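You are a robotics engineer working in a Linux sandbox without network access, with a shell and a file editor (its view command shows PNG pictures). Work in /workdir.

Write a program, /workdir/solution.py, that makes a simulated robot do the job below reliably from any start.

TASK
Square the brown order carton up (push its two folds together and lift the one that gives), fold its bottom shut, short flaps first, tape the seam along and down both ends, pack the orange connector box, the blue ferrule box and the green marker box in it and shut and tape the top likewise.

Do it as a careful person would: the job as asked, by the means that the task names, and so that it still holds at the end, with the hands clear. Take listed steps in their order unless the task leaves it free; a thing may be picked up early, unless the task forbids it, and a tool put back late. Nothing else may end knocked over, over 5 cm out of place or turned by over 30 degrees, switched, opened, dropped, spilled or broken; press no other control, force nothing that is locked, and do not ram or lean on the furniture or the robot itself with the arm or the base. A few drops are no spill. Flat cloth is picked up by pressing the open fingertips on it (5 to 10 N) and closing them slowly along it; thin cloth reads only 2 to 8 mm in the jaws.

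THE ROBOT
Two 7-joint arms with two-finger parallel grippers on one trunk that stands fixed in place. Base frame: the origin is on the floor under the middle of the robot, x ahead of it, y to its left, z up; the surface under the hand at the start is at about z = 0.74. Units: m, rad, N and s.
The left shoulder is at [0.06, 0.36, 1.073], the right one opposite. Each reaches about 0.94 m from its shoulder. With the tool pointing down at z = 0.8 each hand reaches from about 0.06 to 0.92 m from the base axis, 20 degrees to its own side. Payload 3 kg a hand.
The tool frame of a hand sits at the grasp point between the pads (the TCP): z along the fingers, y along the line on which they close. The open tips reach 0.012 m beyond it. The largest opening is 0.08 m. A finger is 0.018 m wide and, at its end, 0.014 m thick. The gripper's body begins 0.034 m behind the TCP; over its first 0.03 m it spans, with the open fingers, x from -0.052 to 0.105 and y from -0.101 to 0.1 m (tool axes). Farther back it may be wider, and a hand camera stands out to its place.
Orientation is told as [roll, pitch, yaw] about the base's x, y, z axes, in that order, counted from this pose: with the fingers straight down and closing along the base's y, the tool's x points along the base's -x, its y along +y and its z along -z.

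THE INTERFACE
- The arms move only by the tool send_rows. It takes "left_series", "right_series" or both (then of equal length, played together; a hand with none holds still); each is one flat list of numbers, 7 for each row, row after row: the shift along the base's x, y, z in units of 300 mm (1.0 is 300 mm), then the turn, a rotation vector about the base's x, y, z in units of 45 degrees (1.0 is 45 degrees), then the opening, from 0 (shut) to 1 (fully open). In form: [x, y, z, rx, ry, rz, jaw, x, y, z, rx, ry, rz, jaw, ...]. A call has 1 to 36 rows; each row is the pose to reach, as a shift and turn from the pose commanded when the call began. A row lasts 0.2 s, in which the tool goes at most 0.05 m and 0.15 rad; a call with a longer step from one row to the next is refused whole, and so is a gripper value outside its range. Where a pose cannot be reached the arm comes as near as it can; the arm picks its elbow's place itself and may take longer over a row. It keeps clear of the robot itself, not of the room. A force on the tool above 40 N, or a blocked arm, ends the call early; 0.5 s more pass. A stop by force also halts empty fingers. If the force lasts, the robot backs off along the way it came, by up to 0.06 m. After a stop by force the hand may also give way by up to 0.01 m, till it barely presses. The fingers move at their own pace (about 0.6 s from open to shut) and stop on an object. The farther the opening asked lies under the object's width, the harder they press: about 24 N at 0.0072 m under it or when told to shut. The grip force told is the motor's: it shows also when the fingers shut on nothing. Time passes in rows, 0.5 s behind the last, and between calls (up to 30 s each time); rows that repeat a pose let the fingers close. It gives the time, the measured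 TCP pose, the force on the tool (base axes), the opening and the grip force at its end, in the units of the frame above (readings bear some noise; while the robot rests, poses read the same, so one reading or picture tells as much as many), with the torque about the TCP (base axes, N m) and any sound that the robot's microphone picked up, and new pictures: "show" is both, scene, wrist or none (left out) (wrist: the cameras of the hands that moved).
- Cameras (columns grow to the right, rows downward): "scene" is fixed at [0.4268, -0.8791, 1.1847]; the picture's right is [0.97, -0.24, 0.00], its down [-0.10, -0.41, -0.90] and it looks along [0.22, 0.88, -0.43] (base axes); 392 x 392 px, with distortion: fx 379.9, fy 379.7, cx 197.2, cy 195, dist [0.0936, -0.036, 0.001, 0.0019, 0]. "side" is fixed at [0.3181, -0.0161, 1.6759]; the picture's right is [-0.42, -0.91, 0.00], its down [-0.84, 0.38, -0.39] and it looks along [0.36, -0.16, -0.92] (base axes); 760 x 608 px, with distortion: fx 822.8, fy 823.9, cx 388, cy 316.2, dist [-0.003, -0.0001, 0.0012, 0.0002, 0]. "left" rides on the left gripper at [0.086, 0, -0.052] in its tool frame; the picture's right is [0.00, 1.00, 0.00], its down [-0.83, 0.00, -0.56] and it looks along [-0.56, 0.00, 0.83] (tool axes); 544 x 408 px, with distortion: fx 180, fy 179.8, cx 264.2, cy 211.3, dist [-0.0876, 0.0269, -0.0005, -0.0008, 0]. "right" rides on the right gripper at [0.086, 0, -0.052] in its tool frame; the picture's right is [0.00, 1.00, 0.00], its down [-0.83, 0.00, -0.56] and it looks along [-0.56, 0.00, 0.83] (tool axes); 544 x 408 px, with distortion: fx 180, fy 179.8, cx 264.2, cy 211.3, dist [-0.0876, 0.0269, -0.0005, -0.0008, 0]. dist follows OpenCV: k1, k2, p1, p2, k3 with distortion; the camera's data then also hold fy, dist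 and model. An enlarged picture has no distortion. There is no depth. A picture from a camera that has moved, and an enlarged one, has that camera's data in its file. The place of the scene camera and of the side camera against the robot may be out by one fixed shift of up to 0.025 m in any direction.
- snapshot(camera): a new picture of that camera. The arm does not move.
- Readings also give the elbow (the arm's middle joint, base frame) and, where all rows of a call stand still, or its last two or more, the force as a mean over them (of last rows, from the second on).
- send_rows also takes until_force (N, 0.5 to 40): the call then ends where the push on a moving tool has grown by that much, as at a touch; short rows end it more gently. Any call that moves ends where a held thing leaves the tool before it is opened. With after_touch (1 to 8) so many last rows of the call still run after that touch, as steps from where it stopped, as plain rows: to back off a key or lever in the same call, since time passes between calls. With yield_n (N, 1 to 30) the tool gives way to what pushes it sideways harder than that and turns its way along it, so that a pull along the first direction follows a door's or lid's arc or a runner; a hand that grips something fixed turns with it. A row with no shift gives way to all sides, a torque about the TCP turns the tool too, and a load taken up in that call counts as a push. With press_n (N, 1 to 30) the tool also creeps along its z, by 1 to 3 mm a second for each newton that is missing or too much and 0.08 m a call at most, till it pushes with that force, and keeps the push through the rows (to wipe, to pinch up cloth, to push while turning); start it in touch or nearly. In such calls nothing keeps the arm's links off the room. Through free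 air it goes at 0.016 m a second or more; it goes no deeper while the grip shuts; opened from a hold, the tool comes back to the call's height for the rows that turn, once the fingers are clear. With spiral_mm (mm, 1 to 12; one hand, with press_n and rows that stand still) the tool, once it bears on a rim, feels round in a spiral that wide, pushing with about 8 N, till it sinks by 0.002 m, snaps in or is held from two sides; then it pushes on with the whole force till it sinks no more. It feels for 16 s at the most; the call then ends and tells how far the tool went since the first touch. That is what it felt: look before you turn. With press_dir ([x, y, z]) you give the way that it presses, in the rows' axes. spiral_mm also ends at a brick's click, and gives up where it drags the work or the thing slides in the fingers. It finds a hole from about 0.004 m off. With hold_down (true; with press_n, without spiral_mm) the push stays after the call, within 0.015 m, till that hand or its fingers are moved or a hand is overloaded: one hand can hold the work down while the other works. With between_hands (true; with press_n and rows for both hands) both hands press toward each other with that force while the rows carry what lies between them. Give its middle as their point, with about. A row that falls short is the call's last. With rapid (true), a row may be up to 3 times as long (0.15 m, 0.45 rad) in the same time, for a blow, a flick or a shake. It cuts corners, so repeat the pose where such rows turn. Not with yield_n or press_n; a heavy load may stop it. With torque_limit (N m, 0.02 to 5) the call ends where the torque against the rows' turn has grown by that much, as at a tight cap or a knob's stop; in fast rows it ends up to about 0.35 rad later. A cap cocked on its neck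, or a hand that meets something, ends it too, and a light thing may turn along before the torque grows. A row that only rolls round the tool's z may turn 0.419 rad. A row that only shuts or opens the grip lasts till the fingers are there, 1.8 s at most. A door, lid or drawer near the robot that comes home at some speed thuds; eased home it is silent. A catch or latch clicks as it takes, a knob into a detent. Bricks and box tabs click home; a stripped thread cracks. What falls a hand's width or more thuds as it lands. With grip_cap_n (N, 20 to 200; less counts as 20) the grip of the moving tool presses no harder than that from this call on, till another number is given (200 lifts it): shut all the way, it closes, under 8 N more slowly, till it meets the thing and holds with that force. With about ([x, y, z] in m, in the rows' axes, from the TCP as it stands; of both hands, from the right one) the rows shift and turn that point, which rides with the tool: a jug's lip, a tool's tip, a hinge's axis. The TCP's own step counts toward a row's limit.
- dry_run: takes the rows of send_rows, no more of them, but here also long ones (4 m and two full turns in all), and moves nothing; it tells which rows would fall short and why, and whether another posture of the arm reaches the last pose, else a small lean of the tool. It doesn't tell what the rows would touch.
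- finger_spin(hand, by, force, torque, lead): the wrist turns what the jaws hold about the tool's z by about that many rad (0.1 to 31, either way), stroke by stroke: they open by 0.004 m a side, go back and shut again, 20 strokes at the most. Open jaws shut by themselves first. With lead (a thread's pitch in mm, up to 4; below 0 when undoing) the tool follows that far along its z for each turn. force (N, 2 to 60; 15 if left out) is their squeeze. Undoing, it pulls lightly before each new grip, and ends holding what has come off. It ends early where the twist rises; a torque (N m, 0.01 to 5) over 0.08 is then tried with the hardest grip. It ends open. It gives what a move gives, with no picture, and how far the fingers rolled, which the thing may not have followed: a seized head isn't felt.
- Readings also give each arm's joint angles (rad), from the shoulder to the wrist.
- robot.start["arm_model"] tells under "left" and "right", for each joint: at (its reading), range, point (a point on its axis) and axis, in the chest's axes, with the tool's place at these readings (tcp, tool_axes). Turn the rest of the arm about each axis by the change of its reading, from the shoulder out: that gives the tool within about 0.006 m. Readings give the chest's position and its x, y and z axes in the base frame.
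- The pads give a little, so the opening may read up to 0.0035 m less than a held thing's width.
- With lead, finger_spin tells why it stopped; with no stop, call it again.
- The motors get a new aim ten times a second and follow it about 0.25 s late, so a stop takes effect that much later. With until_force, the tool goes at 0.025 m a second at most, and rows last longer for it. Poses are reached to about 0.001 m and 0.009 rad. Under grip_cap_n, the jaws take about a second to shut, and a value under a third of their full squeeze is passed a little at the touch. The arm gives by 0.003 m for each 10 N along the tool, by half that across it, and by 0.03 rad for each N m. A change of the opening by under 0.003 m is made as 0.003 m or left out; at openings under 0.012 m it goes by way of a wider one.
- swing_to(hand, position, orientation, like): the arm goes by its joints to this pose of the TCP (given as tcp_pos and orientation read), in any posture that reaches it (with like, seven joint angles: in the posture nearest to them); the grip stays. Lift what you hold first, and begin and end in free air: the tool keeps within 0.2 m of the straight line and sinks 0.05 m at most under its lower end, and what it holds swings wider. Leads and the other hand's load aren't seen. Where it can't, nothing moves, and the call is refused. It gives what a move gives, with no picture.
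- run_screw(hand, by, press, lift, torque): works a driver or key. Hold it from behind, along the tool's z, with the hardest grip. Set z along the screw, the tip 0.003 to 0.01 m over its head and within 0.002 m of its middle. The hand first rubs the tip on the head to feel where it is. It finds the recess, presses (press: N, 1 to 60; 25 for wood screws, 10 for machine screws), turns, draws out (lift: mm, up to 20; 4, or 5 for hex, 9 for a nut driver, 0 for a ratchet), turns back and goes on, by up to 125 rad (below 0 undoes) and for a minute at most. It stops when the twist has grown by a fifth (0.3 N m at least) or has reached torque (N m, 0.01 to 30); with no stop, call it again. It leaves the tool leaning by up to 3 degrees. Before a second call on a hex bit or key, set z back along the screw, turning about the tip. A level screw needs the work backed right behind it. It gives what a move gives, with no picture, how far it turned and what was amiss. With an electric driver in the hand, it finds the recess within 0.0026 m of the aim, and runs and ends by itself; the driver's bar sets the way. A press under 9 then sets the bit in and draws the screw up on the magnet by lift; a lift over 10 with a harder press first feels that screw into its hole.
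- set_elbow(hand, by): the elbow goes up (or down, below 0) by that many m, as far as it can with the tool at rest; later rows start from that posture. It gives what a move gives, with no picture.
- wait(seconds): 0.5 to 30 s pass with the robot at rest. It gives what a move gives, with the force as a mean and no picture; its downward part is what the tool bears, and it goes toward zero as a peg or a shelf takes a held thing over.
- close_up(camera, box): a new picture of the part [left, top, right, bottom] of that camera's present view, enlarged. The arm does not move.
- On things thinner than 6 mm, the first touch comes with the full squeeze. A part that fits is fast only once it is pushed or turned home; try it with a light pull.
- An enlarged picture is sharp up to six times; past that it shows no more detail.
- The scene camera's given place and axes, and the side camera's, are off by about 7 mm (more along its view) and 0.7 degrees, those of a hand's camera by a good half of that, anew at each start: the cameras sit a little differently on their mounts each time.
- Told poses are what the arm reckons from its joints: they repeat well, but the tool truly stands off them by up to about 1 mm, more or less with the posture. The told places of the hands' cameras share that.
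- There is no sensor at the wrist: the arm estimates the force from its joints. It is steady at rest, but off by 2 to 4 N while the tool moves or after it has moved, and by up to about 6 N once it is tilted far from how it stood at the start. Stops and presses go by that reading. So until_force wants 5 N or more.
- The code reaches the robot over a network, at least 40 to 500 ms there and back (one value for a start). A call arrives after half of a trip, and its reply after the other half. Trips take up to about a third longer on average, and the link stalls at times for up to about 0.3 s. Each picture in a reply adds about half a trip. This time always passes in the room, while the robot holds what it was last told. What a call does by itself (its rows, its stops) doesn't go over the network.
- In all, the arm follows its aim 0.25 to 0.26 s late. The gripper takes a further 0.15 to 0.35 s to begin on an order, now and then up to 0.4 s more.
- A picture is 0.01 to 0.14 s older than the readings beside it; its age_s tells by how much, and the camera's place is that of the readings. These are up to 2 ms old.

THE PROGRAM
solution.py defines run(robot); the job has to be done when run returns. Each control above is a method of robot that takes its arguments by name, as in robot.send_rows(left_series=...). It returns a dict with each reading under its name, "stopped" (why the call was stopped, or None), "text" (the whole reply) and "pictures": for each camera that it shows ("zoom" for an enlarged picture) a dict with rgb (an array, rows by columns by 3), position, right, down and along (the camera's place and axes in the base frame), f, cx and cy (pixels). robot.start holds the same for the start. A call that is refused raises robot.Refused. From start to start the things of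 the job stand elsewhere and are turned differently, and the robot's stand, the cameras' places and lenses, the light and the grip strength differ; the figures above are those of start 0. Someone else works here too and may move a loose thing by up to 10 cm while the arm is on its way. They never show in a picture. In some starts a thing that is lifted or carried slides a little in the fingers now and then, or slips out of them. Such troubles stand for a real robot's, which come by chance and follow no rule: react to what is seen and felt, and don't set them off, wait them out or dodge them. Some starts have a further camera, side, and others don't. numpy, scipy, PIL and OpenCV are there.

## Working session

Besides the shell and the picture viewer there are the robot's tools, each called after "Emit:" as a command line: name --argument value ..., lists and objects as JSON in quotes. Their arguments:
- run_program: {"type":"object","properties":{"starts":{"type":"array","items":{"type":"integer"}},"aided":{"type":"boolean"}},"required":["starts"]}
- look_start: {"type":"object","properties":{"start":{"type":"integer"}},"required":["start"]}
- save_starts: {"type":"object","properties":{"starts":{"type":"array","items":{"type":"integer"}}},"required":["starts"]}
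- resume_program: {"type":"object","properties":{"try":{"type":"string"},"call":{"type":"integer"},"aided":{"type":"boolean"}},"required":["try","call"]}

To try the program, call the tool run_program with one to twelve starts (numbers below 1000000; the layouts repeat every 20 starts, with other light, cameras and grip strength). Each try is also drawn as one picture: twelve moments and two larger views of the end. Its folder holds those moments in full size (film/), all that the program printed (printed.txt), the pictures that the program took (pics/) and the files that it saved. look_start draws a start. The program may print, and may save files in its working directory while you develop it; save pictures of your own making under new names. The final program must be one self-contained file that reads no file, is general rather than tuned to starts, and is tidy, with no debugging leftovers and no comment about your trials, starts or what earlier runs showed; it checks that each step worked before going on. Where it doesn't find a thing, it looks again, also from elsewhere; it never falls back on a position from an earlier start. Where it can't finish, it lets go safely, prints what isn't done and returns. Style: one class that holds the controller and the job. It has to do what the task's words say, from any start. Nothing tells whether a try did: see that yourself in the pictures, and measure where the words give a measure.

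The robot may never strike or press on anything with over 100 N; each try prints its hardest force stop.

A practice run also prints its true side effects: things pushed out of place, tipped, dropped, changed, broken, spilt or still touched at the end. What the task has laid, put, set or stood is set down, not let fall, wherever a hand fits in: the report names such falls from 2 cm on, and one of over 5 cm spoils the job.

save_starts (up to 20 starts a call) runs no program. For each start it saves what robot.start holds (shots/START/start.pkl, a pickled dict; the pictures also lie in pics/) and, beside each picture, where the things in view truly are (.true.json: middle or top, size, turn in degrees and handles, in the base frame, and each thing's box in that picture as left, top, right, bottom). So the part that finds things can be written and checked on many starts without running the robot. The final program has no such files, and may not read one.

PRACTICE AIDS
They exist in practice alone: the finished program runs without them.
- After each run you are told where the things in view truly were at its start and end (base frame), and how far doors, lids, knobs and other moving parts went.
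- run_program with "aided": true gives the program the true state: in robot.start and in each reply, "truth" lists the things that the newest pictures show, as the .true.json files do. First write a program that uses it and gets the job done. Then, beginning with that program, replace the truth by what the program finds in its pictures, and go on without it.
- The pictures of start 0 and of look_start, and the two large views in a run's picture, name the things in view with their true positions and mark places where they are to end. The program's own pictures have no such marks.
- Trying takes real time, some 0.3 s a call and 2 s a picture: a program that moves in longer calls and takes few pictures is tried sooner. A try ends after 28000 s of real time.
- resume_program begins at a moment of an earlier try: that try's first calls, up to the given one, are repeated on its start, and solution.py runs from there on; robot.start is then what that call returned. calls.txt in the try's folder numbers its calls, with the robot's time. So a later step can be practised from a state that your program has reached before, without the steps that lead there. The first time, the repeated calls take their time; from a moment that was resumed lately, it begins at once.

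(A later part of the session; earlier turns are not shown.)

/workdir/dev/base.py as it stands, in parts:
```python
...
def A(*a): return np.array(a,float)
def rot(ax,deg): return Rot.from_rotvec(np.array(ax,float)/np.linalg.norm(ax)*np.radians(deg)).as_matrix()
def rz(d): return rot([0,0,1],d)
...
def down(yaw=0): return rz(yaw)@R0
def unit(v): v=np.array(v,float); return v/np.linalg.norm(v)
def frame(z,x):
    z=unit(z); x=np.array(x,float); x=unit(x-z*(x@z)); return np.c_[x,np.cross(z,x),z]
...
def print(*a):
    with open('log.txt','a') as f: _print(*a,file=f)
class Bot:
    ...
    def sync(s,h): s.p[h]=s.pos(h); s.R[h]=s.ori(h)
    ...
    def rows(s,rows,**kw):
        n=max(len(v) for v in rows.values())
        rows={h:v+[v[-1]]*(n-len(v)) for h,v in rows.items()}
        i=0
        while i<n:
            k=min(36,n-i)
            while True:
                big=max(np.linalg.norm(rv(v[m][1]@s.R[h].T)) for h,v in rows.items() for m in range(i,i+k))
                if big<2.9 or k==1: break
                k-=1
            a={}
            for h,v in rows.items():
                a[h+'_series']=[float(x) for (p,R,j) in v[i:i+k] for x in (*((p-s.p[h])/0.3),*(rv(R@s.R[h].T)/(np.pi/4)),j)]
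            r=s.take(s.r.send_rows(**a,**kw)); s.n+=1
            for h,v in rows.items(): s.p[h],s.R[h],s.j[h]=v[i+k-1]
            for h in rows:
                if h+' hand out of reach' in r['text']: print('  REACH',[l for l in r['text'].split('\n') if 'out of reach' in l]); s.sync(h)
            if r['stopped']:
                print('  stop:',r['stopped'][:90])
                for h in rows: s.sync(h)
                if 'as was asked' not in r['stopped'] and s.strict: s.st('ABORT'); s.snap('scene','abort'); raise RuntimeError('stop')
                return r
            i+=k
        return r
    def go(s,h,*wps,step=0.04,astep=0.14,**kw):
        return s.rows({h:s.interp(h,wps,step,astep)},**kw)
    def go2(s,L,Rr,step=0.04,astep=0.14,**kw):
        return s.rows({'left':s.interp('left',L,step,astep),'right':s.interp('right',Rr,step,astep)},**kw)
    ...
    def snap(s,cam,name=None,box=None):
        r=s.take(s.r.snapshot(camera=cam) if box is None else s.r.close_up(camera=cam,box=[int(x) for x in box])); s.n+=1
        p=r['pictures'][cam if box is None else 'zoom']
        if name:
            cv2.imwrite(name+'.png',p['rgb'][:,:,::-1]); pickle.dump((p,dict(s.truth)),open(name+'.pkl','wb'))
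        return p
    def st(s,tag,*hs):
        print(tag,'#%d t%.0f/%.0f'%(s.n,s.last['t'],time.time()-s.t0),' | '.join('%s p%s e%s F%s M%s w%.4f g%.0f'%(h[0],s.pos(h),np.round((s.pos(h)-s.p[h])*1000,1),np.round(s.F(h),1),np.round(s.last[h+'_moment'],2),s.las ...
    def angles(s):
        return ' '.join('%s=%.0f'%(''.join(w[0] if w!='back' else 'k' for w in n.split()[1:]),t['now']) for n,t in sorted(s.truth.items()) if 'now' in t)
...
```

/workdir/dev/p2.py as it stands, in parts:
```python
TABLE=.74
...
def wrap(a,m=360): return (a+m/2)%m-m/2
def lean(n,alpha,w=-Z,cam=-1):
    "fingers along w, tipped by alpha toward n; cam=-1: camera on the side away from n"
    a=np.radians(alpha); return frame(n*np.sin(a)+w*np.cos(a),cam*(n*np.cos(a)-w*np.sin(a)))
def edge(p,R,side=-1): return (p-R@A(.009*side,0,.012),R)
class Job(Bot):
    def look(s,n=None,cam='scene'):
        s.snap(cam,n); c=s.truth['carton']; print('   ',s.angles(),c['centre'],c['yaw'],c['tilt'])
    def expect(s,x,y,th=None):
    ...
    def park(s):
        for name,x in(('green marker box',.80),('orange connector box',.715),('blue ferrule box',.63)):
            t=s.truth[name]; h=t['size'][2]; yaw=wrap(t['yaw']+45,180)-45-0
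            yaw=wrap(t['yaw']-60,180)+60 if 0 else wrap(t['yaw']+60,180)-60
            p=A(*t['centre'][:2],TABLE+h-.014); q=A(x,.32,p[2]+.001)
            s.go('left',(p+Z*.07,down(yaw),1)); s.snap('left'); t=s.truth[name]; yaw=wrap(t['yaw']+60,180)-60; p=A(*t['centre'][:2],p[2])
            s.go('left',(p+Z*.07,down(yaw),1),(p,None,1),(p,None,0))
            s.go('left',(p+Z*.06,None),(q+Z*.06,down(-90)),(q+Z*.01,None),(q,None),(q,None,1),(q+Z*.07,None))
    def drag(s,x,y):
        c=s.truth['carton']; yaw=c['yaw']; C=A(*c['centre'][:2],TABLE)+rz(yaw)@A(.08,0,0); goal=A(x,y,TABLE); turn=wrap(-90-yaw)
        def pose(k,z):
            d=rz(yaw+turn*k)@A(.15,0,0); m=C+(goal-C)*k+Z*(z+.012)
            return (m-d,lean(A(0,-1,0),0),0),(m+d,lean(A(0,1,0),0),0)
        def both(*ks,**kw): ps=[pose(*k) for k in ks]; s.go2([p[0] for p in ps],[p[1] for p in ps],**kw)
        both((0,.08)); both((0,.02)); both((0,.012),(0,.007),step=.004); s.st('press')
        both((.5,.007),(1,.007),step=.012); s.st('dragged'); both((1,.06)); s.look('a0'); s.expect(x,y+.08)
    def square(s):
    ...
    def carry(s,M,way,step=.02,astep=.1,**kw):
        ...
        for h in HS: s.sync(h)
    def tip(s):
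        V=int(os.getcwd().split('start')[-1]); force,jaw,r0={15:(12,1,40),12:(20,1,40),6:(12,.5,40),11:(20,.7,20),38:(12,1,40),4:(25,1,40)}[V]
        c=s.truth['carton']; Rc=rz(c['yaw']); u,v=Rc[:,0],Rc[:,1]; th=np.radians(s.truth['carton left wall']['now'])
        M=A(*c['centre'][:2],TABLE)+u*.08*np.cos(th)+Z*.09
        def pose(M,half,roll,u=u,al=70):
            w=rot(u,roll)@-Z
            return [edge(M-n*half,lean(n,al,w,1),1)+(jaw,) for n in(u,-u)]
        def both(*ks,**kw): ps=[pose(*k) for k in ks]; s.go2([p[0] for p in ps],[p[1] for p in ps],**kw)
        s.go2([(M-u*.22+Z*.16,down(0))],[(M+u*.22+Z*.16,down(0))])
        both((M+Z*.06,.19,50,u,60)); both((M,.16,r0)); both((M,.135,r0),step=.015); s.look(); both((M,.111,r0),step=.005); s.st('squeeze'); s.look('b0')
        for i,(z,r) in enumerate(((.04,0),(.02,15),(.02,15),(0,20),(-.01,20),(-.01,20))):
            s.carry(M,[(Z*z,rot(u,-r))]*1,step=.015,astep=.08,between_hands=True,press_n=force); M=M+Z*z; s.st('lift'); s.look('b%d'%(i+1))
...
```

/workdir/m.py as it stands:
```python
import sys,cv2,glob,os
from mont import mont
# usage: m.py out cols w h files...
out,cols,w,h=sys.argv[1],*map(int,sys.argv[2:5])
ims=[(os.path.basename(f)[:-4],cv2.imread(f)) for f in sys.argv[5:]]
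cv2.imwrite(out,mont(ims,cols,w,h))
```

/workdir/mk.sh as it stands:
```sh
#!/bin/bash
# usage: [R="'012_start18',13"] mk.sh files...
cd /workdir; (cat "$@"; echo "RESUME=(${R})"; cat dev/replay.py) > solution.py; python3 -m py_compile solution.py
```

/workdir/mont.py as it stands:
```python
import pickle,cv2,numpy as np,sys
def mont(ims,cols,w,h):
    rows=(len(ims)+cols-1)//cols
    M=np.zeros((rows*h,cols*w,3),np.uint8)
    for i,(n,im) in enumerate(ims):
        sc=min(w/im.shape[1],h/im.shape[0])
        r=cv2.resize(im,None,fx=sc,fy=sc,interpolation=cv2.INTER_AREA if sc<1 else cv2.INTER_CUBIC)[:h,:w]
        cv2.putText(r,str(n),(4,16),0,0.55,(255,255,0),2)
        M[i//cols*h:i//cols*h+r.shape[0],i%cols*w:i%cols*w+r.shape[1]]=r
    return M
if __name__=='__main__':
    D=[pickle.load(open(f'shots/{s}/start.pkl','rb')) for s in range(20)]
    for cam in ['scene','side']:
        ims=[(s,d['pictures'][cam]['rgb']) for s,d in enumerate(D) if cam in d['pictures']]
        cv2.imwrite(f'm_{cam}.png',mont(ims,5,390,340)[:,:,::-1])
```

```bash
cd /workdir; python3 - <<'E'
s=open('dev/p2.py').read()
a=s.split("    def tip(s):")[0]
a=a.replace("s.snap(cam,n); c=s.truth['carton']; print('   ',s.angles(),c['centre'],c['yaw'],c['tilt'])","s.snap(cam,n); print('   ',n,s.angles(),[s.truth[k]['centre'] for k in('carton left wall','carton right wall','carton back wall')])")
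b='''    def wall(s,k): return A(*s.truth['carton %s wall'%k]['centre'])
    def tube(s):
        l,r,b=s.wall('left'),s.wall('right'),s.wall('back'); C=(l+r)/2; u=unit((r-l)*A(1,1,0)); w=unit((b-C)*A(1,1,0)); return C,u,w
    def fake(s,C,u,w):
        if '/mock/' in os.getcwd():
            for k,p in(('left',C-u*.112),('right',C+u*.112),('back',C+w*.082)): s.truth['carton %s wall'%k]=dict(s.truth['carton %s wall'%k],centre=list(p))
    def tip(s):
        s.fake(A(.47,.03,.817),A(0,-1,0),Z)
        C,u,_=s.tube(); M=A(C[0],C[1],TABLE+.09); r0=45
        def pose(M,half,roll,u=u,al=77):
            w=rot(u,roll)@-Z
            return [edge(M-n*half,lean(n,al,w,1),1)+(1,) for n in(u,-u)]
        def both(*ks,**kw): ps=[pose(*k) for k in ks]; s.go2([p[0] for p in ps],[p[1] for p in ps],**kw)
        s.go2([(M-u*.22+Z*.16,down(0))],[(M+u*.22+Z*.16,down(0))])
        both((M+Z*.06,.19,50,u,60)); both((M,.16,r0)); both((M,.135,r0),step=.015); both((M,.110,r0),step=.005); s.st('squeeze'); s.look('b0')
        G=A(.5,.06,TABLE+.1315); D=G-M
        s.carry(M,[(Z*.04,rot(u,0)),(Z*.08,rot(u,-30)),(D/2+Z*.06,rot(u,-60)),(D+Z*.02,rot(u,-90)),(D+Z*.004,rot(u,-90))],step=.02,astep=.1,between_hands=True,press_n=15); s.st('turned'); s.look('b1')
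        both((G,.109,r0-90),(G,.125,r0-90),step=.003); s.look('b2'); both((G,.17,r0-90),(G+Z*.1,.21,0,u,50)); s.look('b3'); s.fake(G,u,A(.92,-.38,0))
    def turn(s):
        C,u,w=s.tube(); yaw=np.degrees(np.arctan2(u[1],u[0])); P=C-w*.082; P[2]=TABLE+.261-.018
        s.go2([(P+Z*.06+A(0,.1,0),down(0)),(P+Z*.06,down(yaw+180),.6)],[(A(.45,-.3,1.1),down(0))])
        s.go('left',(P,None),(P,None,0)); s.st('pinch')
        G=A(.5,.07,C[2]); turn=-180-yaw
        s.go('left',(P+Z*.003,None),*[(C+(G-C)*k+rz(turn*k)@(P-C)+Z*.003,down(yaw+180+turn*k)) for k in(.25,.5,.75,1)],astep=.1); s.look('c0')
        s.go('left',(s.p['left']-Z*.003,None),(None,None,.6),(s.p['left']+Z*.06,None)); s.look('c1'); s.fake(G,A(-1,0,0),A(-.38,-.92,0))
    def probe(s):
        C,u,w=s.tube(); s.go('left',(A(.45,.3,1.1),down(0)))
        for sg in(-1,1):
            n=unit(np.cross(Z,w)); n*=-sg*np.sign(n@u); H=C+u*sg*.112; H[2]=TABLE+.177; R=down(wrap(np.degrees(np.arctan2(n[1],n[0]))+90-90,180)+90)
            cam=R[:,0]
            def P(a,r): a=np.radians(a); return (H+n*(r*np.sin(a)+.012*-np.cos(a))+Z*(r*np.cos(a)+.012+.002)-cam*.03,R,0)
            s.go('right',(H-n*.03+Z*.13-cam*.03,R,0),P(-10,.065))
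            for a,r in((30,.065),(60,.06),(90,.055)):
                s.go('right',P(a-15,r),P(a,r),step=.012); s.st('a%d'%a,'right'); s.look('d%d_%d'%(sg,a))
            if sg<0:
                s.go('right',P(60,.06),P(30,.065),P(0,.07),step=.02); s.look()
                s.go('right',P(30,.065),P(60,.06),P(90,.055),step=.02)
            for a,r in((110,.05),(130,.05),(145,.045)):
                s.go('right',P(a,r),step=.01); s.st('a%d'%a,'right'); s.look('d%d_%d'%(sg,a))
            s.go('right',P(110,.04),P(70,.04),P(30,.05),P(0,.13),step=.02); s.look('e%d'%sg)
def run(robot):
    b=Job(robot)
    b.park(); b.drag(.47,0); b.square(); b.tip(); b.turn(); b.probe()
'''
open('dev/p4.py','w').write(a+b)
E
R="'022_start12',29" ./mk.sh dev/base.py dev/p4.py; python dev/mock.py 12; sed -n 26,34p runs/022_start12/calls.txt
```

```text
mock 12: calls 81, t 137 
26 57.8 s send_rows
27 57.9 s snapshot
28 61.7 s send_rows
29 61.8 s snapshot
30 64.9 s send_rows
31 68.7 s send_rows
32 69.7 s send_rows
33 70.7 s send_rows
34 70.8 s snapshot
```

Emit:
resume_program --try "022_start12" --call 29 --aided true

```text
start 12: the program ran to its end; ended at 108 s after 26 calls; force stops 1, the hardest at 45 N; side effects: oc carton left bottom is still touched; picture: runs/027_start12/film.png
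truly, at the start (base frame, m): brown order carton middle [0.53, -0.122, 0.742], turned -87.0 degrees; orange connector box middle [0.429, 0.093, 0.76], turned -53.0 degrees; brown order carton inside top [0.485, -0.124, 0.823], turned -87.0 degrees; blue ferrule box middle [0.574, 0.065, 0.758], turned -179.0 degrees; green marker box middle [0.735, 0.05, 0.756], turned -55.0 degrees; brown order carton back wall middle [0.537, -0.282, 0.751], turned to 178.0 degrees (shut 90.0, open 0.0); brown order carton right wall middle [0.538, -0.312, 0.745], turned to 2.0 degrees (shut 90.0, open 0.0); brown order carton back bottom flap middle [0.446, -0.286, 0.751], turned to 0.0 degrees (shut 90.0, open 0.0); brown order carton right bottom flap middle [0.451, -0.316, 0.745], turned to -0.0 degrees (shut 90.0, open 0.0); brown order carton back top flap middle [0.628, -0.278, 0.751], turned to 0.0 degrees (shut 90.0, open 0.0); blue tape gun middle [0.562, -0.501, 0.769], turned 18.0 degrees; brown order carton front bottom flap middle [0.439, -0.126, 0.742], turned to 0.0 degrees (shut 90.0, open 0.0); brown order carton left wall middle [0.528, -0.092, 0.748], turned to 2.0 degrees (shut 90.0, open 0.0); brown order carton front top flap middle [0.621, -0.118, 0.742], turned to 0.0 degrees (shut 90.0, open 0.0); brown order carton left bottom flap middle [0.441, -0.096, 0.748], turned to 0.0 degrees (shut 90.0, open 0.0); brown order carton left top flap middle [0.616, -0.088, 0.748], turned to 0.0 degrees (shut 90.0, open 0.0)
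truly, at the end (base frame, m): brown order carton middle [0.425, 0.17, 0.871], turned -170.0 degrees; orange connector box middle [0.718, 0.32, 0.76], turned -90.0 degrees; brown order carton inside top [0.439, 0.09, 0.916], turned -170.0 degrees; blue ferrule box middle [0.63, 0.321, 0.758], turned 90.0 degrees; green marker box middle [0.801, 0.321, 0.756], turned -90.0 degrees; brown order carton left bottom flap middle [0.52, 0.109, 0.959], turned to 1.8 degrees (shut 90.0, open 0.0); brown order carton left wall middle [0.521, 0.108, 0.871], turned to 69.8 degrees (shut 90.0, open 0.0); brown order carton front bottom flap middle [0.425, 0.171, 0.963], turned to -0.8 degrees (shut 90.0, open 0.0); brown order carton left top flap middle [0.521, 0.108, 0.784], turned to 0.0 degrees (shut 90.0, open 0.0); brown order carton back bottom flap middle [0.397, 0.009, 0.963], turned to 0.0 degrees (shut 90.0, open 0.0); brown order carton back wall middle [0.397, 0.009, 0.871], turned to 110.2 degrees (shut 90.0, open 0.0); brown order carton front top flap middle [0.425, 0.169, 0.78], turned to 1.3 degrees (shut 90.0, open 0.0); brown order carton right bottom flap middle [0.301, 0.071, 0.959], turned to 0.0 degrees (shut 90.0, open 0.0); brown order carton back top flap middle [0.398, 0.008, 0.78], turned to -1.2 degrees (shut 90.0, open 0.0); brown order carton right wall middle [0.301, 0.071, 0.871], turned to 69.8 degrees (shut 90.0, open 0.0); brown order carton right top flap middle [0.301, 0.071, 0.784], turned to 0.0 degrees (shut 90.0, open 0.0)
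truly, parts that move: brown order carton back wall turns from 90 (shut) to 0 (open) degrees: 178 at the start, 50.5 to 178 on the way, 110.2 at the end; brown order carton right wall turns from 90 (shut) to 0 (open) degrees: 2 at the start, 2 to 129.5 on the way, 69.8 at the end; brown order carton back bottom flap turns from 90 (shut) to 0 (open) degrees: 0 at the start, 0 to 0 on the way, 0 at the end; brown order carton right bottom flap turns from 90 (shut) to 0 (open) degrees: -0 at the start, -0 to -0 on the way, 0 at the end; brown order carton back top flap turns from 90 (shut) to 0 (open) degrees: 0 at the start, -1.3 to 0.5 on the way, -1.2 at the end; brown order carton front bottom flap turns from 90 (shut) to 0 (open) degrees: 0 at the start, -1 to 0.5 on the way, -0.8 at the end; brown order carton left wall turns from 90 (shut) to 0 (open) degrees: 2 at the start, 2 to 129.5 on the way, 69.8 at the end; brown order carton front top flap turns from 90 (shut) to 0 (open) degrees: 0 at the start, 0 to 1.6 on the way, 1.3 at the end
```

```bash
cd /workdir; ./lg 250 | sed 's/e\[0. 0. 0.\]//g; s/w0.07.. g.//g; s/ M\[[^]]*\]//g; s/kw=[0-9]*//; s/rw=[0-9]*//'; ./vw 5 314 314 'b[0-9].png' 'c?.png' 'd*_90.png' 'd*145.png' 'e*.png'
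```

```text
/workdir/runs/027_start12
======== live from here 29
    a2 kbf=0 ktf=0  fbf=0 ftf=0 lbf=0 ltf=0 lw=65 rbf=0 rtf=0  [[0.47, 0.141, 0.817], [0.471, -0.082, 0.815], [0.47, -0.004, 0.89]]
squeeze #34 t72/14 l p[0.4745 0.1568 0.827 ] e[0.3 3.6 1.3] F[-1.4  9.   7.6]  | r p[ 0.4763 -0.0982  0.8268] e[ 1.  -4.   1.1] F[ 3.7 -8.8  0.9] w0.0800 g1 
    b0 kbf=0 ktf=0  fbf=0 ftf=0 lbf=0 ltf=0 lw=88 rbf=0 rtf=0  [[0.468, 0.142, 0.824], [0.476, -0.082, 0.824], [0.472, 0.026, 0.905]]
turned #36 t77/27 l p[0.4981 0.1877 0.8688]  F[ 1.8 16.7  4.7]  | r p[ 0.4986 -0.0665  0.8708]  F[  4.1 -15.5   8.2]  
    b1 kbf=0 ktf=0  fbf=0 ftf=0 lbf=0 ltf=0 lw=89 rbf=0 rtf=0  [[0.495, 0.173, 0.874], [0.495, -0.051, 0.871], [0.577, 0.06, 0.873]]
    b2 kbf=0 ktf=-1  fbf=0 ftf=1 lbf=0 ltf=0 lw=86 rbf=0 rtf=0  [[0.487, 0.17, 0.871], [0.494, -0.053, 0.871], [0.572, 0.056, 0.871]]
    b3 kbf=0 ktf=-1  fbf=0 ftf=1 lbf=0 ltf=0 lw=86 rbf=0 rtf=0  [[0.487, 0.17, 0.871], [0.494, -0.053, 0.871], [0.572, 0.056, 0.871]]
  REACH ['left hand out of reach, approached as far as the arm can: row 24 (row 24: joint 3, 7 at its end (1 is at the shoulder); short by 0.01 m and 0.157 rad)']
pinch #43 t91/52 l p[0.4075 0.0617 0.9825] e[-1.   0.7 -0.5] F[-0.3  0.2 -2.1] w0.0032 g36 | r p[ 0.4476 -0.2921  1.0984] e[-2.4  7.9 -1.6] F[ 2.5 -0.3 -0.4]  
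    c0 kbf=0 ktf=-0  fbf=-1 ftf=1 lbf=0 ltf=0 lw=74 rbf=0 rtf=0  [[0.595, 0.075, 0.873], [0.371, 0.074, 0.874], [0.461, -0.004, 0.872]]
    c1 kbf=0 ktf=0  fbf=-0 ftf=1 lbf=0 ltf=0 lw=73 rbf=0 rtf=0  [[0.593, 0.074, 0.871], [0.37, 0.075, 0.871], [0.459, -0.004, 0.871]]
a30 #50 t104/78 r p[0.5779 0.1169 0.9854] e[-2.6  8.  -1.9] F[3.9 0.6 0.8] w0.0000 g28 
    d-1_30 kbf=0 ktf=0  fbf=-0 ftf=1 lbf=3 ltf=0 lw=73 rbf=0 rtf=0  [[0.553, 0.089, 0.871], [0.33, 0.072, 0.871], [0.425, 0.001, 0.871]]
a60 #52 t106/83 r p[0.5558 0.1232 0.9646] e[-1.8  7.7  3.6] F[4.5 0.2 7.9] w0.0000 g28 
    d-1_60 kbf=0 ktf=0  fbf=-0 ftf=2 lbf=4 ltf=0 lw=70 rbf=0 rtf=0  [[0.53, 0.102, 0.871], [0.308, 0.071, 0.871], [0.403, 0.006, 0.871]]
  stop: stopped in row 4 (right hand): the force on the tool passed its limit at 45 N (the reading
ABORT #54 t107/86 l p[0.4494 0.3008 1.0993] e[-0.6  0.8 -0.7] F[ 0.   0.7 -0.8] w0.0484 g0 | r p[0.5529 0.1277 0.9645]  F[ 4.  -1.   6.8] w0.0034 g2 
Traceback                                                             ~~~~~~~^^
  File "solution.py", line 191, in probe
    s.go('right',P(a-15,r),P(a,r),step=.012); s.st('a%d'%a,'right'); s.look('d%d_%d'%(sg,a))
    ~~~~^^^^^^^^^^^^^^^^^^^^^^^^^^^^^^^^^^^^
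  File "solution.py", line 69, in go
    return s.rows({h:s.interp(h,wps,step,astep)},**kw)
           ~~~~~~^^^^^^^^^^^^^^^^^^^^^^^^^^^^^^^^^^^^^
  File "solution.py", line 64, in rows
    if 'as was asked' not in r['stopped'] and s.strict: s.st('ABORT'); s.snap('scene','abort'); raise RuntimeError('stop')
                                                                                                ^^^^^^^^^^^^^^^^^^^^^^^^^^
RuntimeError: stop
```

View /workdir/v.png

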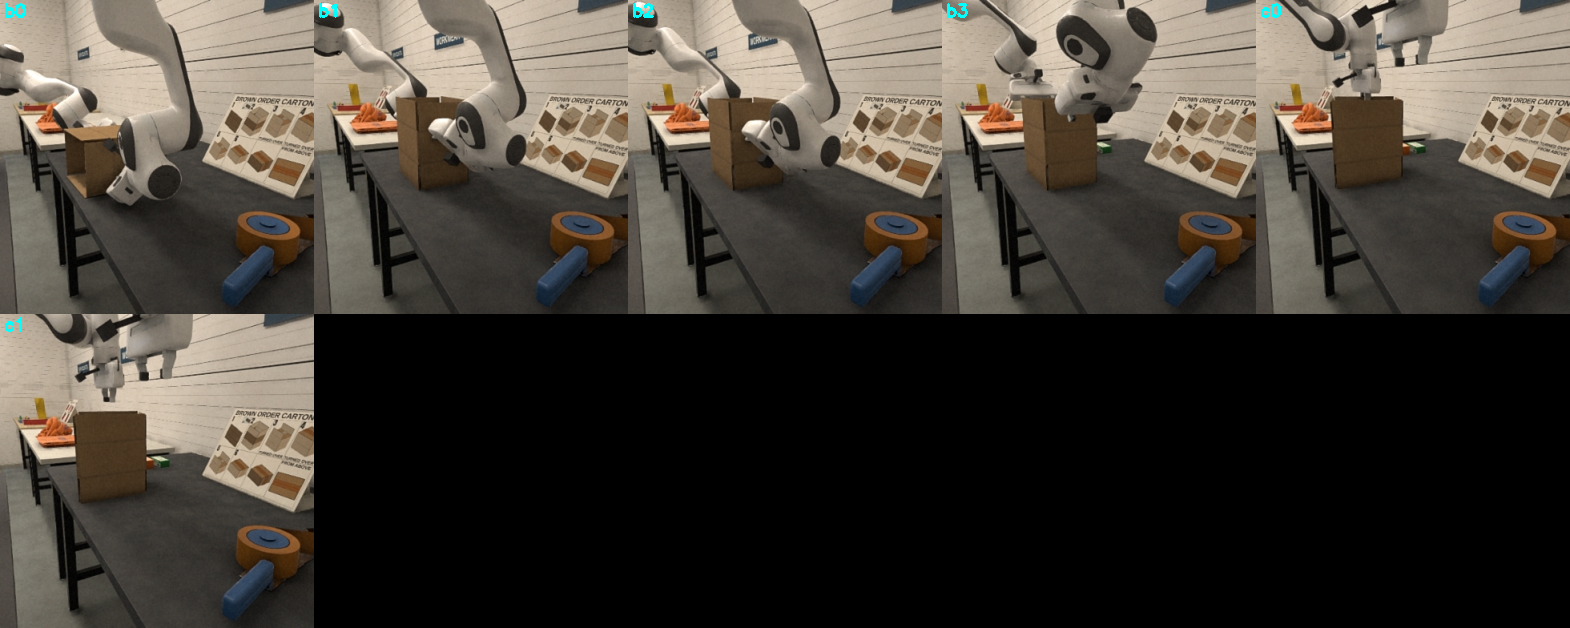

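```bash
cd /workdir; python3 - <<'E'
s=open('dev/base.py').read()
s=s.replace("""if h+' hand out of reach' in r['text']: print('  REACH',[l for l in r['text'].split('\\n') if 'out of reach' in l]); s.sync(h)""","""if h+' hand out of reach' in r['text']:
                    print('  REACH',[l for l in r['text'].split('\\n') if 'out of reach' in l])
                    for g in rows: s.sync(g)""")
open('dev/base.py','w').write(s)
s=open('dev/p4.py').read()
a=s.split("    def probe(s):")[0]
b='''    def shorts(s):
        C,u,w=s.tube(); C[2]=TABLE+.177
        def P(n,a,r,beta=12,off=.010):
            a=np.radians(a); b=np.radians(beta); z=n*np.sin(b)-Z*np.cos(b); R=frame(z,A(-1,0,0)-u*(u@A(-1,0,0))); y=R[:,1]*np.sign(R[:,1]@n)
            tip=C-n*.112+n*(r*np.sin(a)-off*np.cos(a))+Z*(r*np.cos(a)+off*np.sin(a))
            return (tip-y*.047-z*.004,R,1)
        def both(*ks,**kw): s.go2([P(u,*k) for k in ks],[P(-u,*k) for k in ks],**kw)
        def see(n): s.st(n); s.look(n,'side')
        both((-30,.1),(-15,.06)); see('d0')
        both((0,.06),(15,.06),step=.006); see('d15')
        both((30,.058),(45,.055),step=.008); see('d45')
        both((30,.058),(0,.06),(-10,.06),step=.015); see('r45')
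        both((0,.06),(30,.058),(60,.05),(90,.045),step=.008); see('d90')
        both((60,.05),(30,.058),(0,.06),(-10,.06),step=.015); see('r90')
        both((0,.06),(30,.058),(60,.05),(90,.045),(110,.045),(125,.045),step=.008); see('d125')
        both((110,.045),(90,.045),(60,.045),(30,.05),step=.015); see('r125')
        both((60,.05),(90,.045),(110,.045),(125,.045),(140,.043),(150,.04),step=.008); see('d150')
        both((125,.045),(110,.045),(90,.045),(60,.045),(30,.05),(0,.11),step=.015); see('r150'); s.look('e0')
def run(robot):
    b=Job(robot)
    b.park(); b.drag(.47,0); b.square(); b.tip(); b.shorts()
'''
open('dev/p5.py','w').write(a+b)
E
cat > lgs <<'E'
#!/bin/bash
/workdir/lg ${1:-250} $2 | sed 's/e\[0. 0. 0.\]//g; s/w0.0[78].. g.//g; s/ M\[[^]]*\]//g; s/kw=[0-9]*//; s/rw=[0-9]*//; s/[a-z]*=-\?0 //g'
E
chmod +x lgs; R="'027_start12',41" ./mk.sh dev/base.py dev/p5.py; python dev/mock.py 12
```

```text
MOCK call 50 arms gap 0.013
MOCK call 54 arms gap 0.012
MOCK call 56 arms gap 0.012
MOCK call 58 arms gap 0.012
MOCK call 60 arms gap 0.012
mock 12: calls 62, t 115 
```

Emit:
resume_program --try "027_start12" --call 41 --aided true

```text
start 12: the program ran to its end; ended at 114 s after 21 calls; force stops 0; side effects: none; picture: runs/028_start12/film.png
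truly, at the start (base frame, m): brown order carton middle [0.53, -0.122, 0.742], turned -87.0 degrees; orange connector box middle [0.429, 0.093, 0.76], turned -53.0 degrees; brown order carton inside top [0.485, -0.124, 0.823], turned -87.0 degrees; blue ferrule box middle [0.574, 0.065, 0.758], turned -179.0 degrees; green marker box middle [0.735, 0.05, 0.756], turned -55.0 degrees; brown order carton back wall middle [0.537, -0.282, 0.751], turned to 178.0 degrees (shut 90.0, open 0.0); brown order carton right wall middle [0.538, -0.312, 0.745], turned to 2.0 degrees (shut 90.0, open 0.0); brown order carton back bottom flap middle [0.446, -0.286, 0.751], turned to 0.0 degrees (shut 90.0, open 0.0); brown order carton right bottom flap middle [0.451, -0.316, 0.745], turned to -0.0 degrees (shut 90.0, open 0.0); brown order carton back top flap middle [0.628, -0.278, 0.751], turned to 0.0 degrees (shut 90.0, open 0.0); blue tape gun middle [0.562, -0.501, 0.769], turned 18.0 degrees; brown order carton front bottom flap middle [0.439, -0.126, 0.742], turned to 0.0 degrees (shut 90.0, open 0.0); brown order carton left wall middle [0.528, -0.092, 0.748], turned to 2.0 degrees (shut 90.0, open 0.0); brown order carton front top flap middle [0.621, -0.118, 0.742], turned to 0.0 degrees (shut 90.0, open 0.0); brown order carton left bottom flap middle [0.441, -0.096, 0.748], turned to 0.0 degrees (shut 90.0, open 0.0); brown order carton left top flap middle [0.616, -0.088, 0.748], turned to 0.0 degrees (shut 90.0, open 0.0)
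truly, at the end (base frame, m): brown order carton middle [0.408, 0.05, 0.871], turned -84.0 degrees; orange connector box middle [0.718, 0.32, 0.76], turned -90.0 degrees; brown order carton inside top [0.489, 0.058, 0.916], turned -84.0 degrees; blue ferrule box middle [0.63, 0.321, 0.758], turned 90.0 degrees; green marker box middle [0.801, 0.321, 0.756], turned -90.0 degrees; brown order carton left bottom flap middle [0.48, 0.127, 0.929], turned to 74.6 degrees (shut 90.0, open 0.0); brown order carton right bottom flap middle [0.498, -0.016, 0.922], turned to 84.8 degrees (shut 90.0, open 0.0); brown order carton right wall middle [0.501, -0.056, 0.871], turned to 87.5 degrees (shut 90.0, open 0.0); brown order carton left wall middle [0.478, 0.166, 0.871], turned to 87.5 degrees (shut 90.0, open 0.0); brown order carton front bottom flap middle [0.407, 0.05, 0.963], turned to -1.2 degrees (shut 90.0, open 0.0); brown order carton back bottom flap middle [0.572, 0.06, 0.963], turned to -1.4 degrees (shut 90.0, open 0.0); brown order carton back wall middle [0.571, 0.06, 0.871], turned to 92.5 degrees (shut 90.0, open 0.0); brown order carton right top flap middle [0.501, -0.056, 0.784], turned to 0.0 degrees (shut 90.0, open 0.0); brown order carton left top flap middle [0.478, 0.166, 0.784], turned to 0.0 degrees (shut 90.0, open 0.0); brown order carton front top flap middle [0.408, 0.05, 0.78], turned to 0.3 degrees (shut 90.0, open 0.0); brown order carton back top flap middle [0.57, 0.06, 0.78], turned to 1.0 degrees (shut 90.0, open 0.0)
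truly, parts that move: brown order carton back wall turns from 90 (shut) to 0 (open) degrees: 178 at the start, 90.7 to 178 on the way, 92.5 at the end; brown order carton right wall turns from 90 (shut) to 0 (open) degrees: 2 at the start, 2 to 89.3 on the way, 87.5 at the end; brown order carton back bottom flap turns from 90 (shut) to 0 (open) degrees: 0 at the start, -1.5 to 0 on the way, -1.4 at the end; brown order carton right bottom flap turns from 90 (shut) to 0 (open) degrees: -0 at the start, -0 to 141.3 on the way, 84.8 at the end; brown order carton back top flap turns from 90 (shut) to 0 (open) degrees: 0 at the start, -0.8 to 1.1 on the way, 1 at the end; brown order carton front bottom flap turns from 90 (shut) to 0 (open) degrees: 0 at the start, -1.5 to 0.1 on the way, -1.2 at the end; brown order carton left wall turns from 90 (shut) to 0 (open) degrees: 2 at the start, 2 to 89.3 on the way, 87.5 at the end; brown order carton front top flap turns from 90 (shut) to 0 (open) degrees: 0 at the start, 0 to 1.4 on the way, 0.3 at the end
```

```bash
cd /workdir; ./lgs; ./vw 4 392 314 'd*.png' 'r150.png' 'e0.png'
```

```text
/workdir/runs/028_start12
======== live from here 41
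    b3 ktf=-1  ftf=1 lw=86  [[0.487, 0.17, 0.871], [0.494, -0.053, 0.871], [0.572, 0.056, 0.871]]
d0 #42 t87/6 l p[0.4813 0.2329 0.9665] e[-3.4 -9.5 -0. ] F[ 1.2 -1.  -0.6]  | r p[ 0.494  -0.1178  0.9648] e[-2.3  7.6 -1.7] F[ 1.  -0.6  0.4]  
    d0 ktf=-1  ftf=1 lw=86  [[0.487, 0.17, 0.871], [0.494, -0.053, 0.871], [0.572, 0.056, 0.871]]
d15 #44 t89/12 l p[0.4829 0.2042 0.9714] e[-2.8 -7.2 -0.3] F[-0.1  7.9  0.1]  | r p[ 0.4932 -0.0889  0.9696] e[-2.1  5.5 -2.1] F[ 3.7 -5.6 -1.2]  
    d15 ktf=-1  ftf=1 lbf=27 lw=88 rbf=24  [[0.488, 0.171, 0.878], [0.493, -0.052, 0.877], [0.572, 0.059, 0.877]]
d45 #46 t91/19 l p[0.4833 0.1778 0.9578] e[-3.2 -7.6  0.7] F[ 0.1  4.7 -0.1]  | r p[ 0.4926 -0.0626  0.9564] e[-1.9  5.8 -0.7] F[ 2.1 -5.2  2.6]  
    d45  ftf=1 lbf=55 lw=88 rbf=49  [[0.484, 0.175, 0.871], [0.495, -0.048, 0.871], [0.571, 0.065, 0.871]]
r45 #48 t93/25 l p[0.4816 0.2282 0.9687] e[-3.3 -9.3  0.2] F[ 0.2 -2.4 -0.9]  | r p[ 0.4942 -0.1129  0.9666] e[-1.9  7.6 -1.9] F[1.6 2.2 0.6]  
    r45 ktf=1  ftf=1 lbf=26 lw=86 rbf=22  [[0.483, 0.176, 0.871], [0.496, -0.048, 0.871], [0.571, 0.064, 0.871]]
d90 #50 t96/34 l p[0.4845 0.1639 0.9242] e[-2.4 -8.3  3.1] F[-0.5  2.2  7.1]  | r p[ 0.4921 -0.0483  0.9217] e[-2.   6.9  0.6] F[ 2.5 -2.6  4.5]  
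    d90 kbf=-2 ktf=1  fbf=-1 ftf=1 lbf=89 lw=88 rbf=92  [[0.479, 0.172, 0.871], [0.499, -0.051, 0.871], [0.571, 0.065, 0.871]]
r90 #52 t99/42 l p[0.482  0.2284 0.9685] e[-2.9 -9.1  0. ] F[-0.4 -1.4 -0.5]  | r p[ 0.4931 -0.1127  0.9665] e[-3.   7.8 -2. ] F[2.1 1.2 0.6]  
    r90 kbf=-2 ktf=1  fbf=-1 ftf=1 lbf=44 lw=86 rbf=46  [[0.477, 0.171, 0.871], [0.5, -0.051, 0.871], [0.57, 0.063, 0.871]]
d125 #54 t103/55 l p[0.484  0.166  0.8946] e[-2.9 -8.6  1.1] F[ 0.6 -2.   4.1]  | r p[ 0.4921 -0.0488  0.8934] e[-2.   8.8 -0.1] F[3.1 2.9 4.6]  
    d125 kbf=-2 ktf=1  fbf=-1 lbf=122 lw=88 rbf=124  [[0.477, 0.171, 0.871], [0.501, -0.051, 0.871], [0.57, 0.066, 0.871]]
r125 #56 t106/64 l p[0.483  0.1918 0.9594] e[-3.  -9.1 -0. ] F[-0.3 -3.3 -1.1]  | r p[ 0.4926 -0.0766  0.9574] e[-2.4  7.3 -2. ] F[ 2.1  1.3 -0.5]  
    r125 kbf=-1 ktf=1  fbf=-1 lbf=63 lw=87 rbf=64  [[0.475, 0.17, 0.871], [0.502, -0.053, 0.871], [0.57, 0.064, 0.871]]
d150 #58 t110/75 l p[0.4834 0.1782 0.8815] e[ -3.  -10.4   0. ] F[-0.4 -7.4  1.4]  | r p[ 0.4917 -0.0617  0.8819] e[-2.9  9.9  0.4] F[1.  4.1 6.5]  
    d150 kbf=-2 ktf=1  fbf=-2 lbf=143 lw=87 rbf=141  [[0.477, 0.169, 0.872], [0.5, -0.054, 0.871], [0.57, 0.062, 0.872]]
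r150 #60 t113/85 l p[0.4827 0.218  1.0217] e[-2.5 -9.2  0.6] F[-0.5 -1.1 -1.4]  | r p[ 0.493  -0.1029  1.019 ] e[-2.8  7.3 -2.1] F[ 3.   1.4 -2. ]  
    r150 kbf=-1 ktf=1  fbf=-1 lbf=75 lw=88 rbf=85  [[0.478, 0.166, 0.871], [0.501, -0.056, 0.871], [0.571, 0.06, 0.871]]
    e0 kbf=-1 ktf=1  fbf=-1 lbf=75 lw=88 rbf=85  [[0.478, 0.166, 0.871], [0.501, -0.056, 0.871], [0.571, 0.06, 0.871]]
```

View /workdir/v.png

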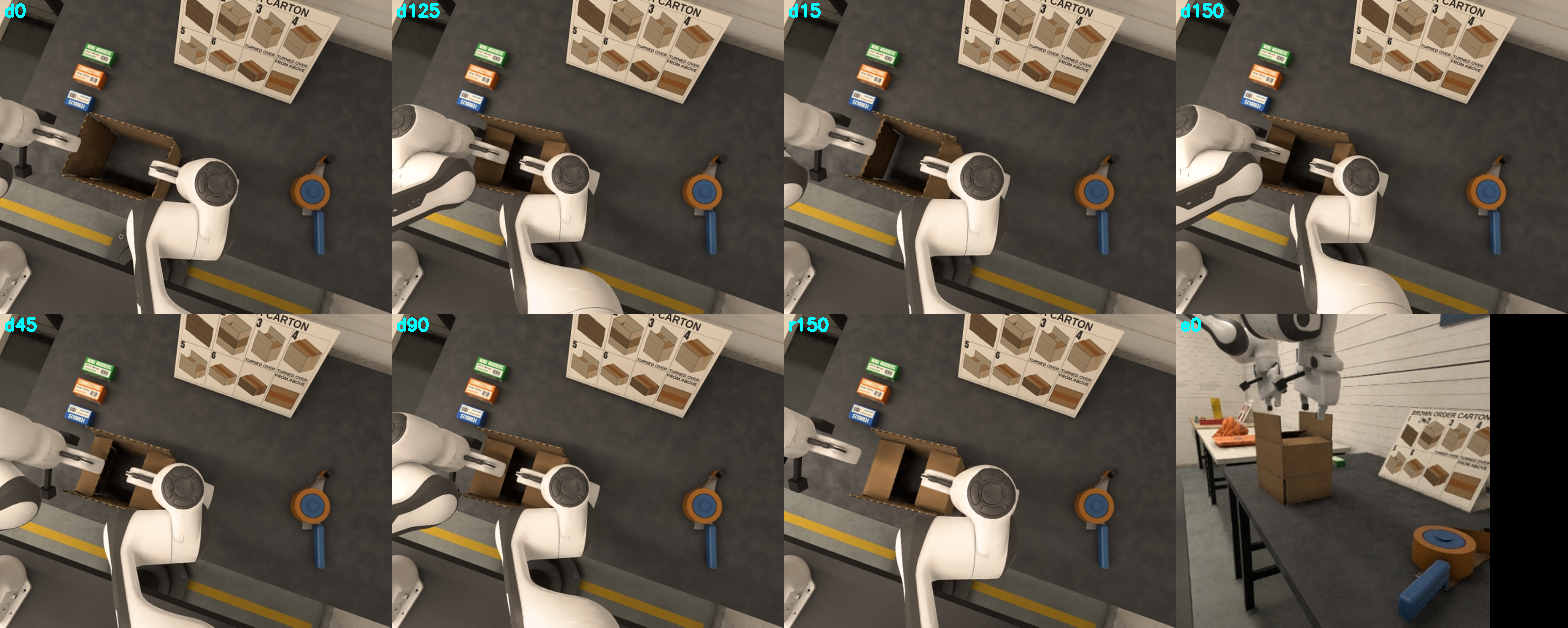

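```bash
cd /workdir; cat dev/g1.py; cat dev/t2.py; ls runs/018_start12 runs/019_start12 | head -70 | tr '\n' ' '
```

```text
def run(robot):
    S=int(os.getcwd().split('start')[-1]); var=(S//20)%3
    b=Bot(robot)
    g=b.truth['blue tape gun']; pg=A(*g['centre']); Rg=rz(g['yaw'])
    gam=0; gx=-.044
    TG=frame([np.sin(np.radians(gam)),0,-np.cos(np.radians(gam))],[-1,0,0]); grip=A(gx,-.017,-.002); roller=A(.14,-.05,0)
    def rp(): return b.pos('right')+b.ori('right')@TG.T@(roller-grip)
    def look(n):
        b.snap('left',n,boxfor(pl,cube(rp()+A(0.01,0,.01),A(.06,.03,.03))))
        g=b.truth['blue tape gun']; Rn=b.ori('right')@TG.T
        print('  gun err mm: centre',np.round(1000*(g['centre']-(b.pos('right')-Rn@grip))),'carton',b.truth['carton']['centre'])
    b.go('right',(pg+Rg@grip+Z*.08,Rg@TG,.6),(pg+Rg@grip,Rg@TG,.6))
    b.jaw('right',0); b.st('shut','right')
    b.go('right',(b.p['right']+Z*.1,None),step=.02)
    m=A(-1,0,0); Y=-.2
    def G(d,x,z):
        t=np.radians(d-90); nose=m*np.cos(t)+Z*np.sin(t); y=m*np.sin(t)-Z*np.cos(t); Rg=np.c_[nose,y,np.cross(nose,y)]
        return (A(x,Y,z)+Rg@(grip-roller),Rg@TG)
    RL=frame([0,0,-1],[0,1,0])
    b.go2([(A(.51,-.04,.80),RL)],[(A(.55,-.4,1.02),None),G(0,.55,.80)],step=.03,astep=.1); b.st('upright')
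    b.go('left',(A(.51,-.04,.756),None),step=.01,until_force=10); b.st('hold','left'); pl=b.snap('left'); look('a0')
    tests=[[(30,10,-1),(40,10,-1)],[(0,22,-1),(-60,10,-1),(0,10,1)]][var]
    for i,(d,F,sg) in enumerate(tests):
        x=.52 if d>0 else .58
        b.go('right',G(d,x,.78),step=.02,astep=.1); b.st('above','right')
        b.go('right',G(d,x,.75),step=.004,until_force=6); z=rp()[2]; print('z',z); z-=F*.00012
        b.go('right',G(d,x,z)+(None,4)); b.st('press','right'); look('b%d0'%i)
        b.go('right',G(d,x+sg*.05,z),step=.005); b.st('roll','right')
        b.go('right',G(d,x+sg*.05,z+.02),step=.005); b.st('lift','right'); look('b%d1'%i)
from kin import *
import itertools,multiprocessing as mp
a=ARM['right']; grip=A(-.044,-.017,0); roller=A(.14,-.05,0)
def ev(arg):
    cam,gam,myaw,x,y=arg
    TG=frame([np.sin(np.radians(gam)),0,-np.cos(np.radians(gam))],[cam,0,0])
    m=rz(myaw)@A(1,0,0); res=[]
    for H in(.18,.10):
        c=A(x,y,.74+H)
        def G(g,s,z):
            t=np.radians(g); nose=m*np.cos(t)+Z*np.sin(t); yy=m*np.sin(t)-Z*np.cos(t); Rg=np.c_[nose,yy,np.cross(nose,yy)]
            return (c+m*s+Z*z+Rg@(grip-roller),Rg@TG)
        wp=[G(-70,-.15,-.05),G(-80,-.1225,.0),G(-90,-.11,.0125),G(-100,0,.0125),G(-135,.11,.0125),G(-150,.1225,-.05),G(-120,.14,-.06)]
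        best=(-1,None)
        for q in a.sols(*wp[0],n=8)[:4]:
            if a.fk(q)[2][3][2]<1.1: continue
            o=a.path(q,wp[1:]); mm=min([a.margin(q)]+[w[2] if w[1]<1e-3 else -w[1] for w in o])
            if mm>best[0]: best=(mm,q)
        res.append(best)
    return arg,res
if __name__=='__main__':
    args=list(itertools.product((1,-1),(0,20),(90,120,150,180),(.42,.5),(-.1,.05)))
    with mp.Pool(2) as p:
        for arg,res in p.imap(ev,args):
            if min(r[0] for r in res)>.05: print(arg,[round(r[0],2) for r in res],res[0][1].round(1))
runs/018_start12: a0.pkl a0.png a1.pkl a1.png abort.pkl abort.png calls.txt film film.png log.txt pics printed.txt rep solution.py  runs/019_start12: a0.pkl a0.png b00.pkl b00.png b01.pkl b01.png b10.pkl b10.png b11.pkl b11.png calls.txt film film.png log.txt pics printed.txt rep solution.py 
```

```bash
cd /workdir; python3 m.py v.png 3 520 400 runs/019_start12/a0.png runs/019_start12/b00.png runs/019_start12/b01.png runs/019_start12/b11.png runs/019_start32/b01.png runs/019_start32/b11.png; ls runs/00[2-5]*/*.png | head -40 | tr '\n' ' '
```

```text
runs/002_start16/film.png runs/002_start16/gun.png runs/002_start16/leaf.png runs/002_start16/leaf1.png runs/002_start16/leaf2.png runs/003_start12/film.png runs/003_start12/s1.png runs/003_start12/s1z.png runs/003_start12/s2.png runs/003_start12/s2z.png runs/003_start12/s3.png runs/003_start12/s3z.png runs/003_start12/top.png runs/003_start12/topn.png runs/003_start12/topnz.png runs/003_start12/topz.png runs/004_start17/film.png runs/004_start17/s1.png runs/004_start17/s1z.png runs/004_start17/s2.png runs/004_start17/s2z.png runs/004_start17/s3.png runs/004_start17/s3z.png runs/004_start17/top.png runs/004_start17/toph.png runs/004_start17/tophz.png runs/004_start17/topn.png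 runs/004_start17/topnz.png runs/004_start17/topz.png runs/005_start15/a0.png runs/005_start15/a1.png runs/005_start15/a2.png runs/005_start15/film.png runs/005_start15/h1.png runs/005_start15/h2.png 
```

View /workdir/v.png

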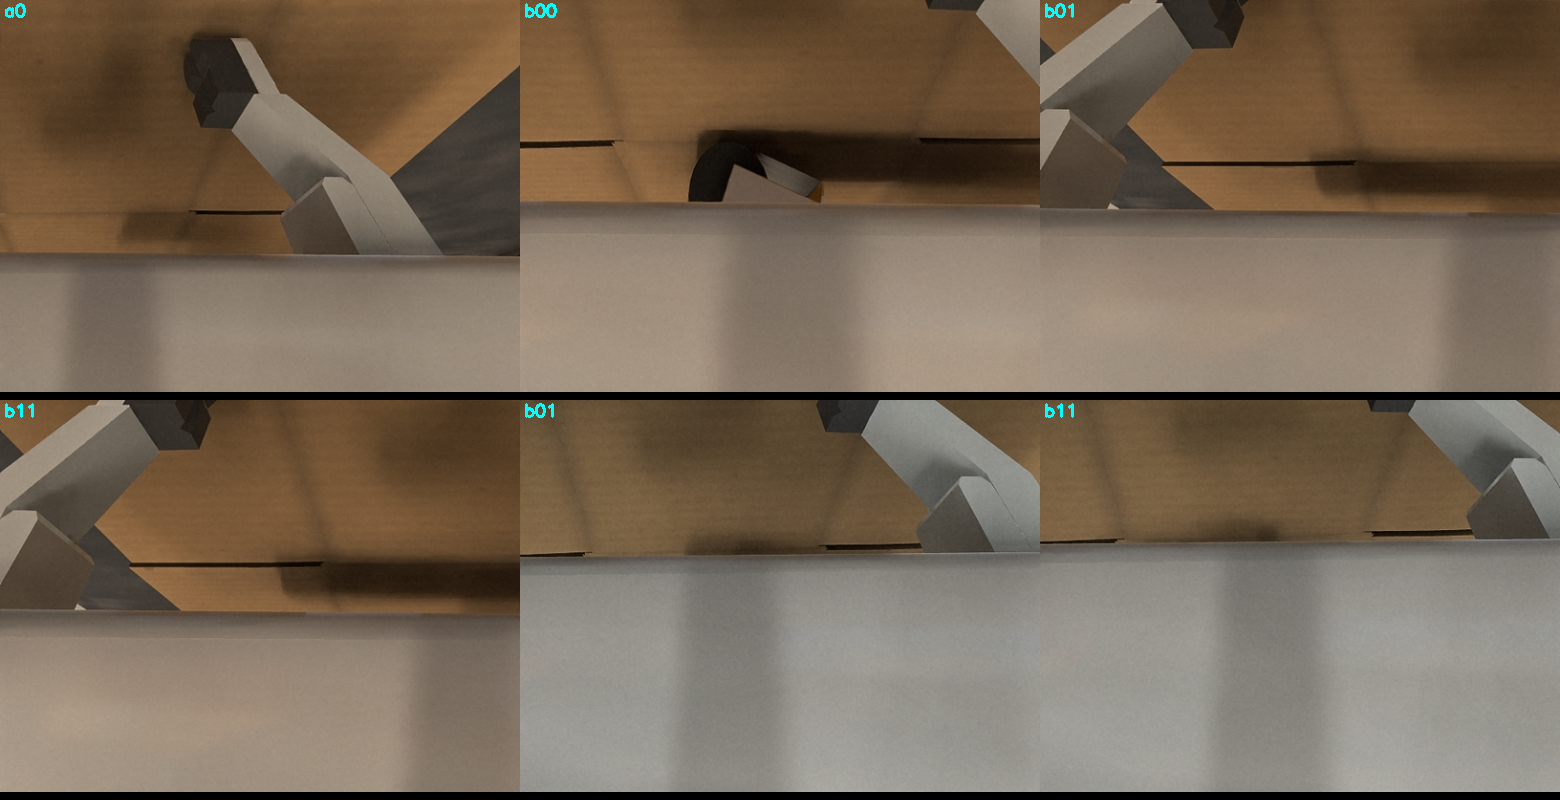

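```bash
cd /workdir; python3 m.py v.png 3 520 420 runs/004_start17/topnz.png runs/004_start17/topz.png runs/004_start17/s1z.png runs/004_start17/s2z.png runs/002_start16/leaf1.png runs/002_start16/leaf2.png
```

```text
(no output)
```

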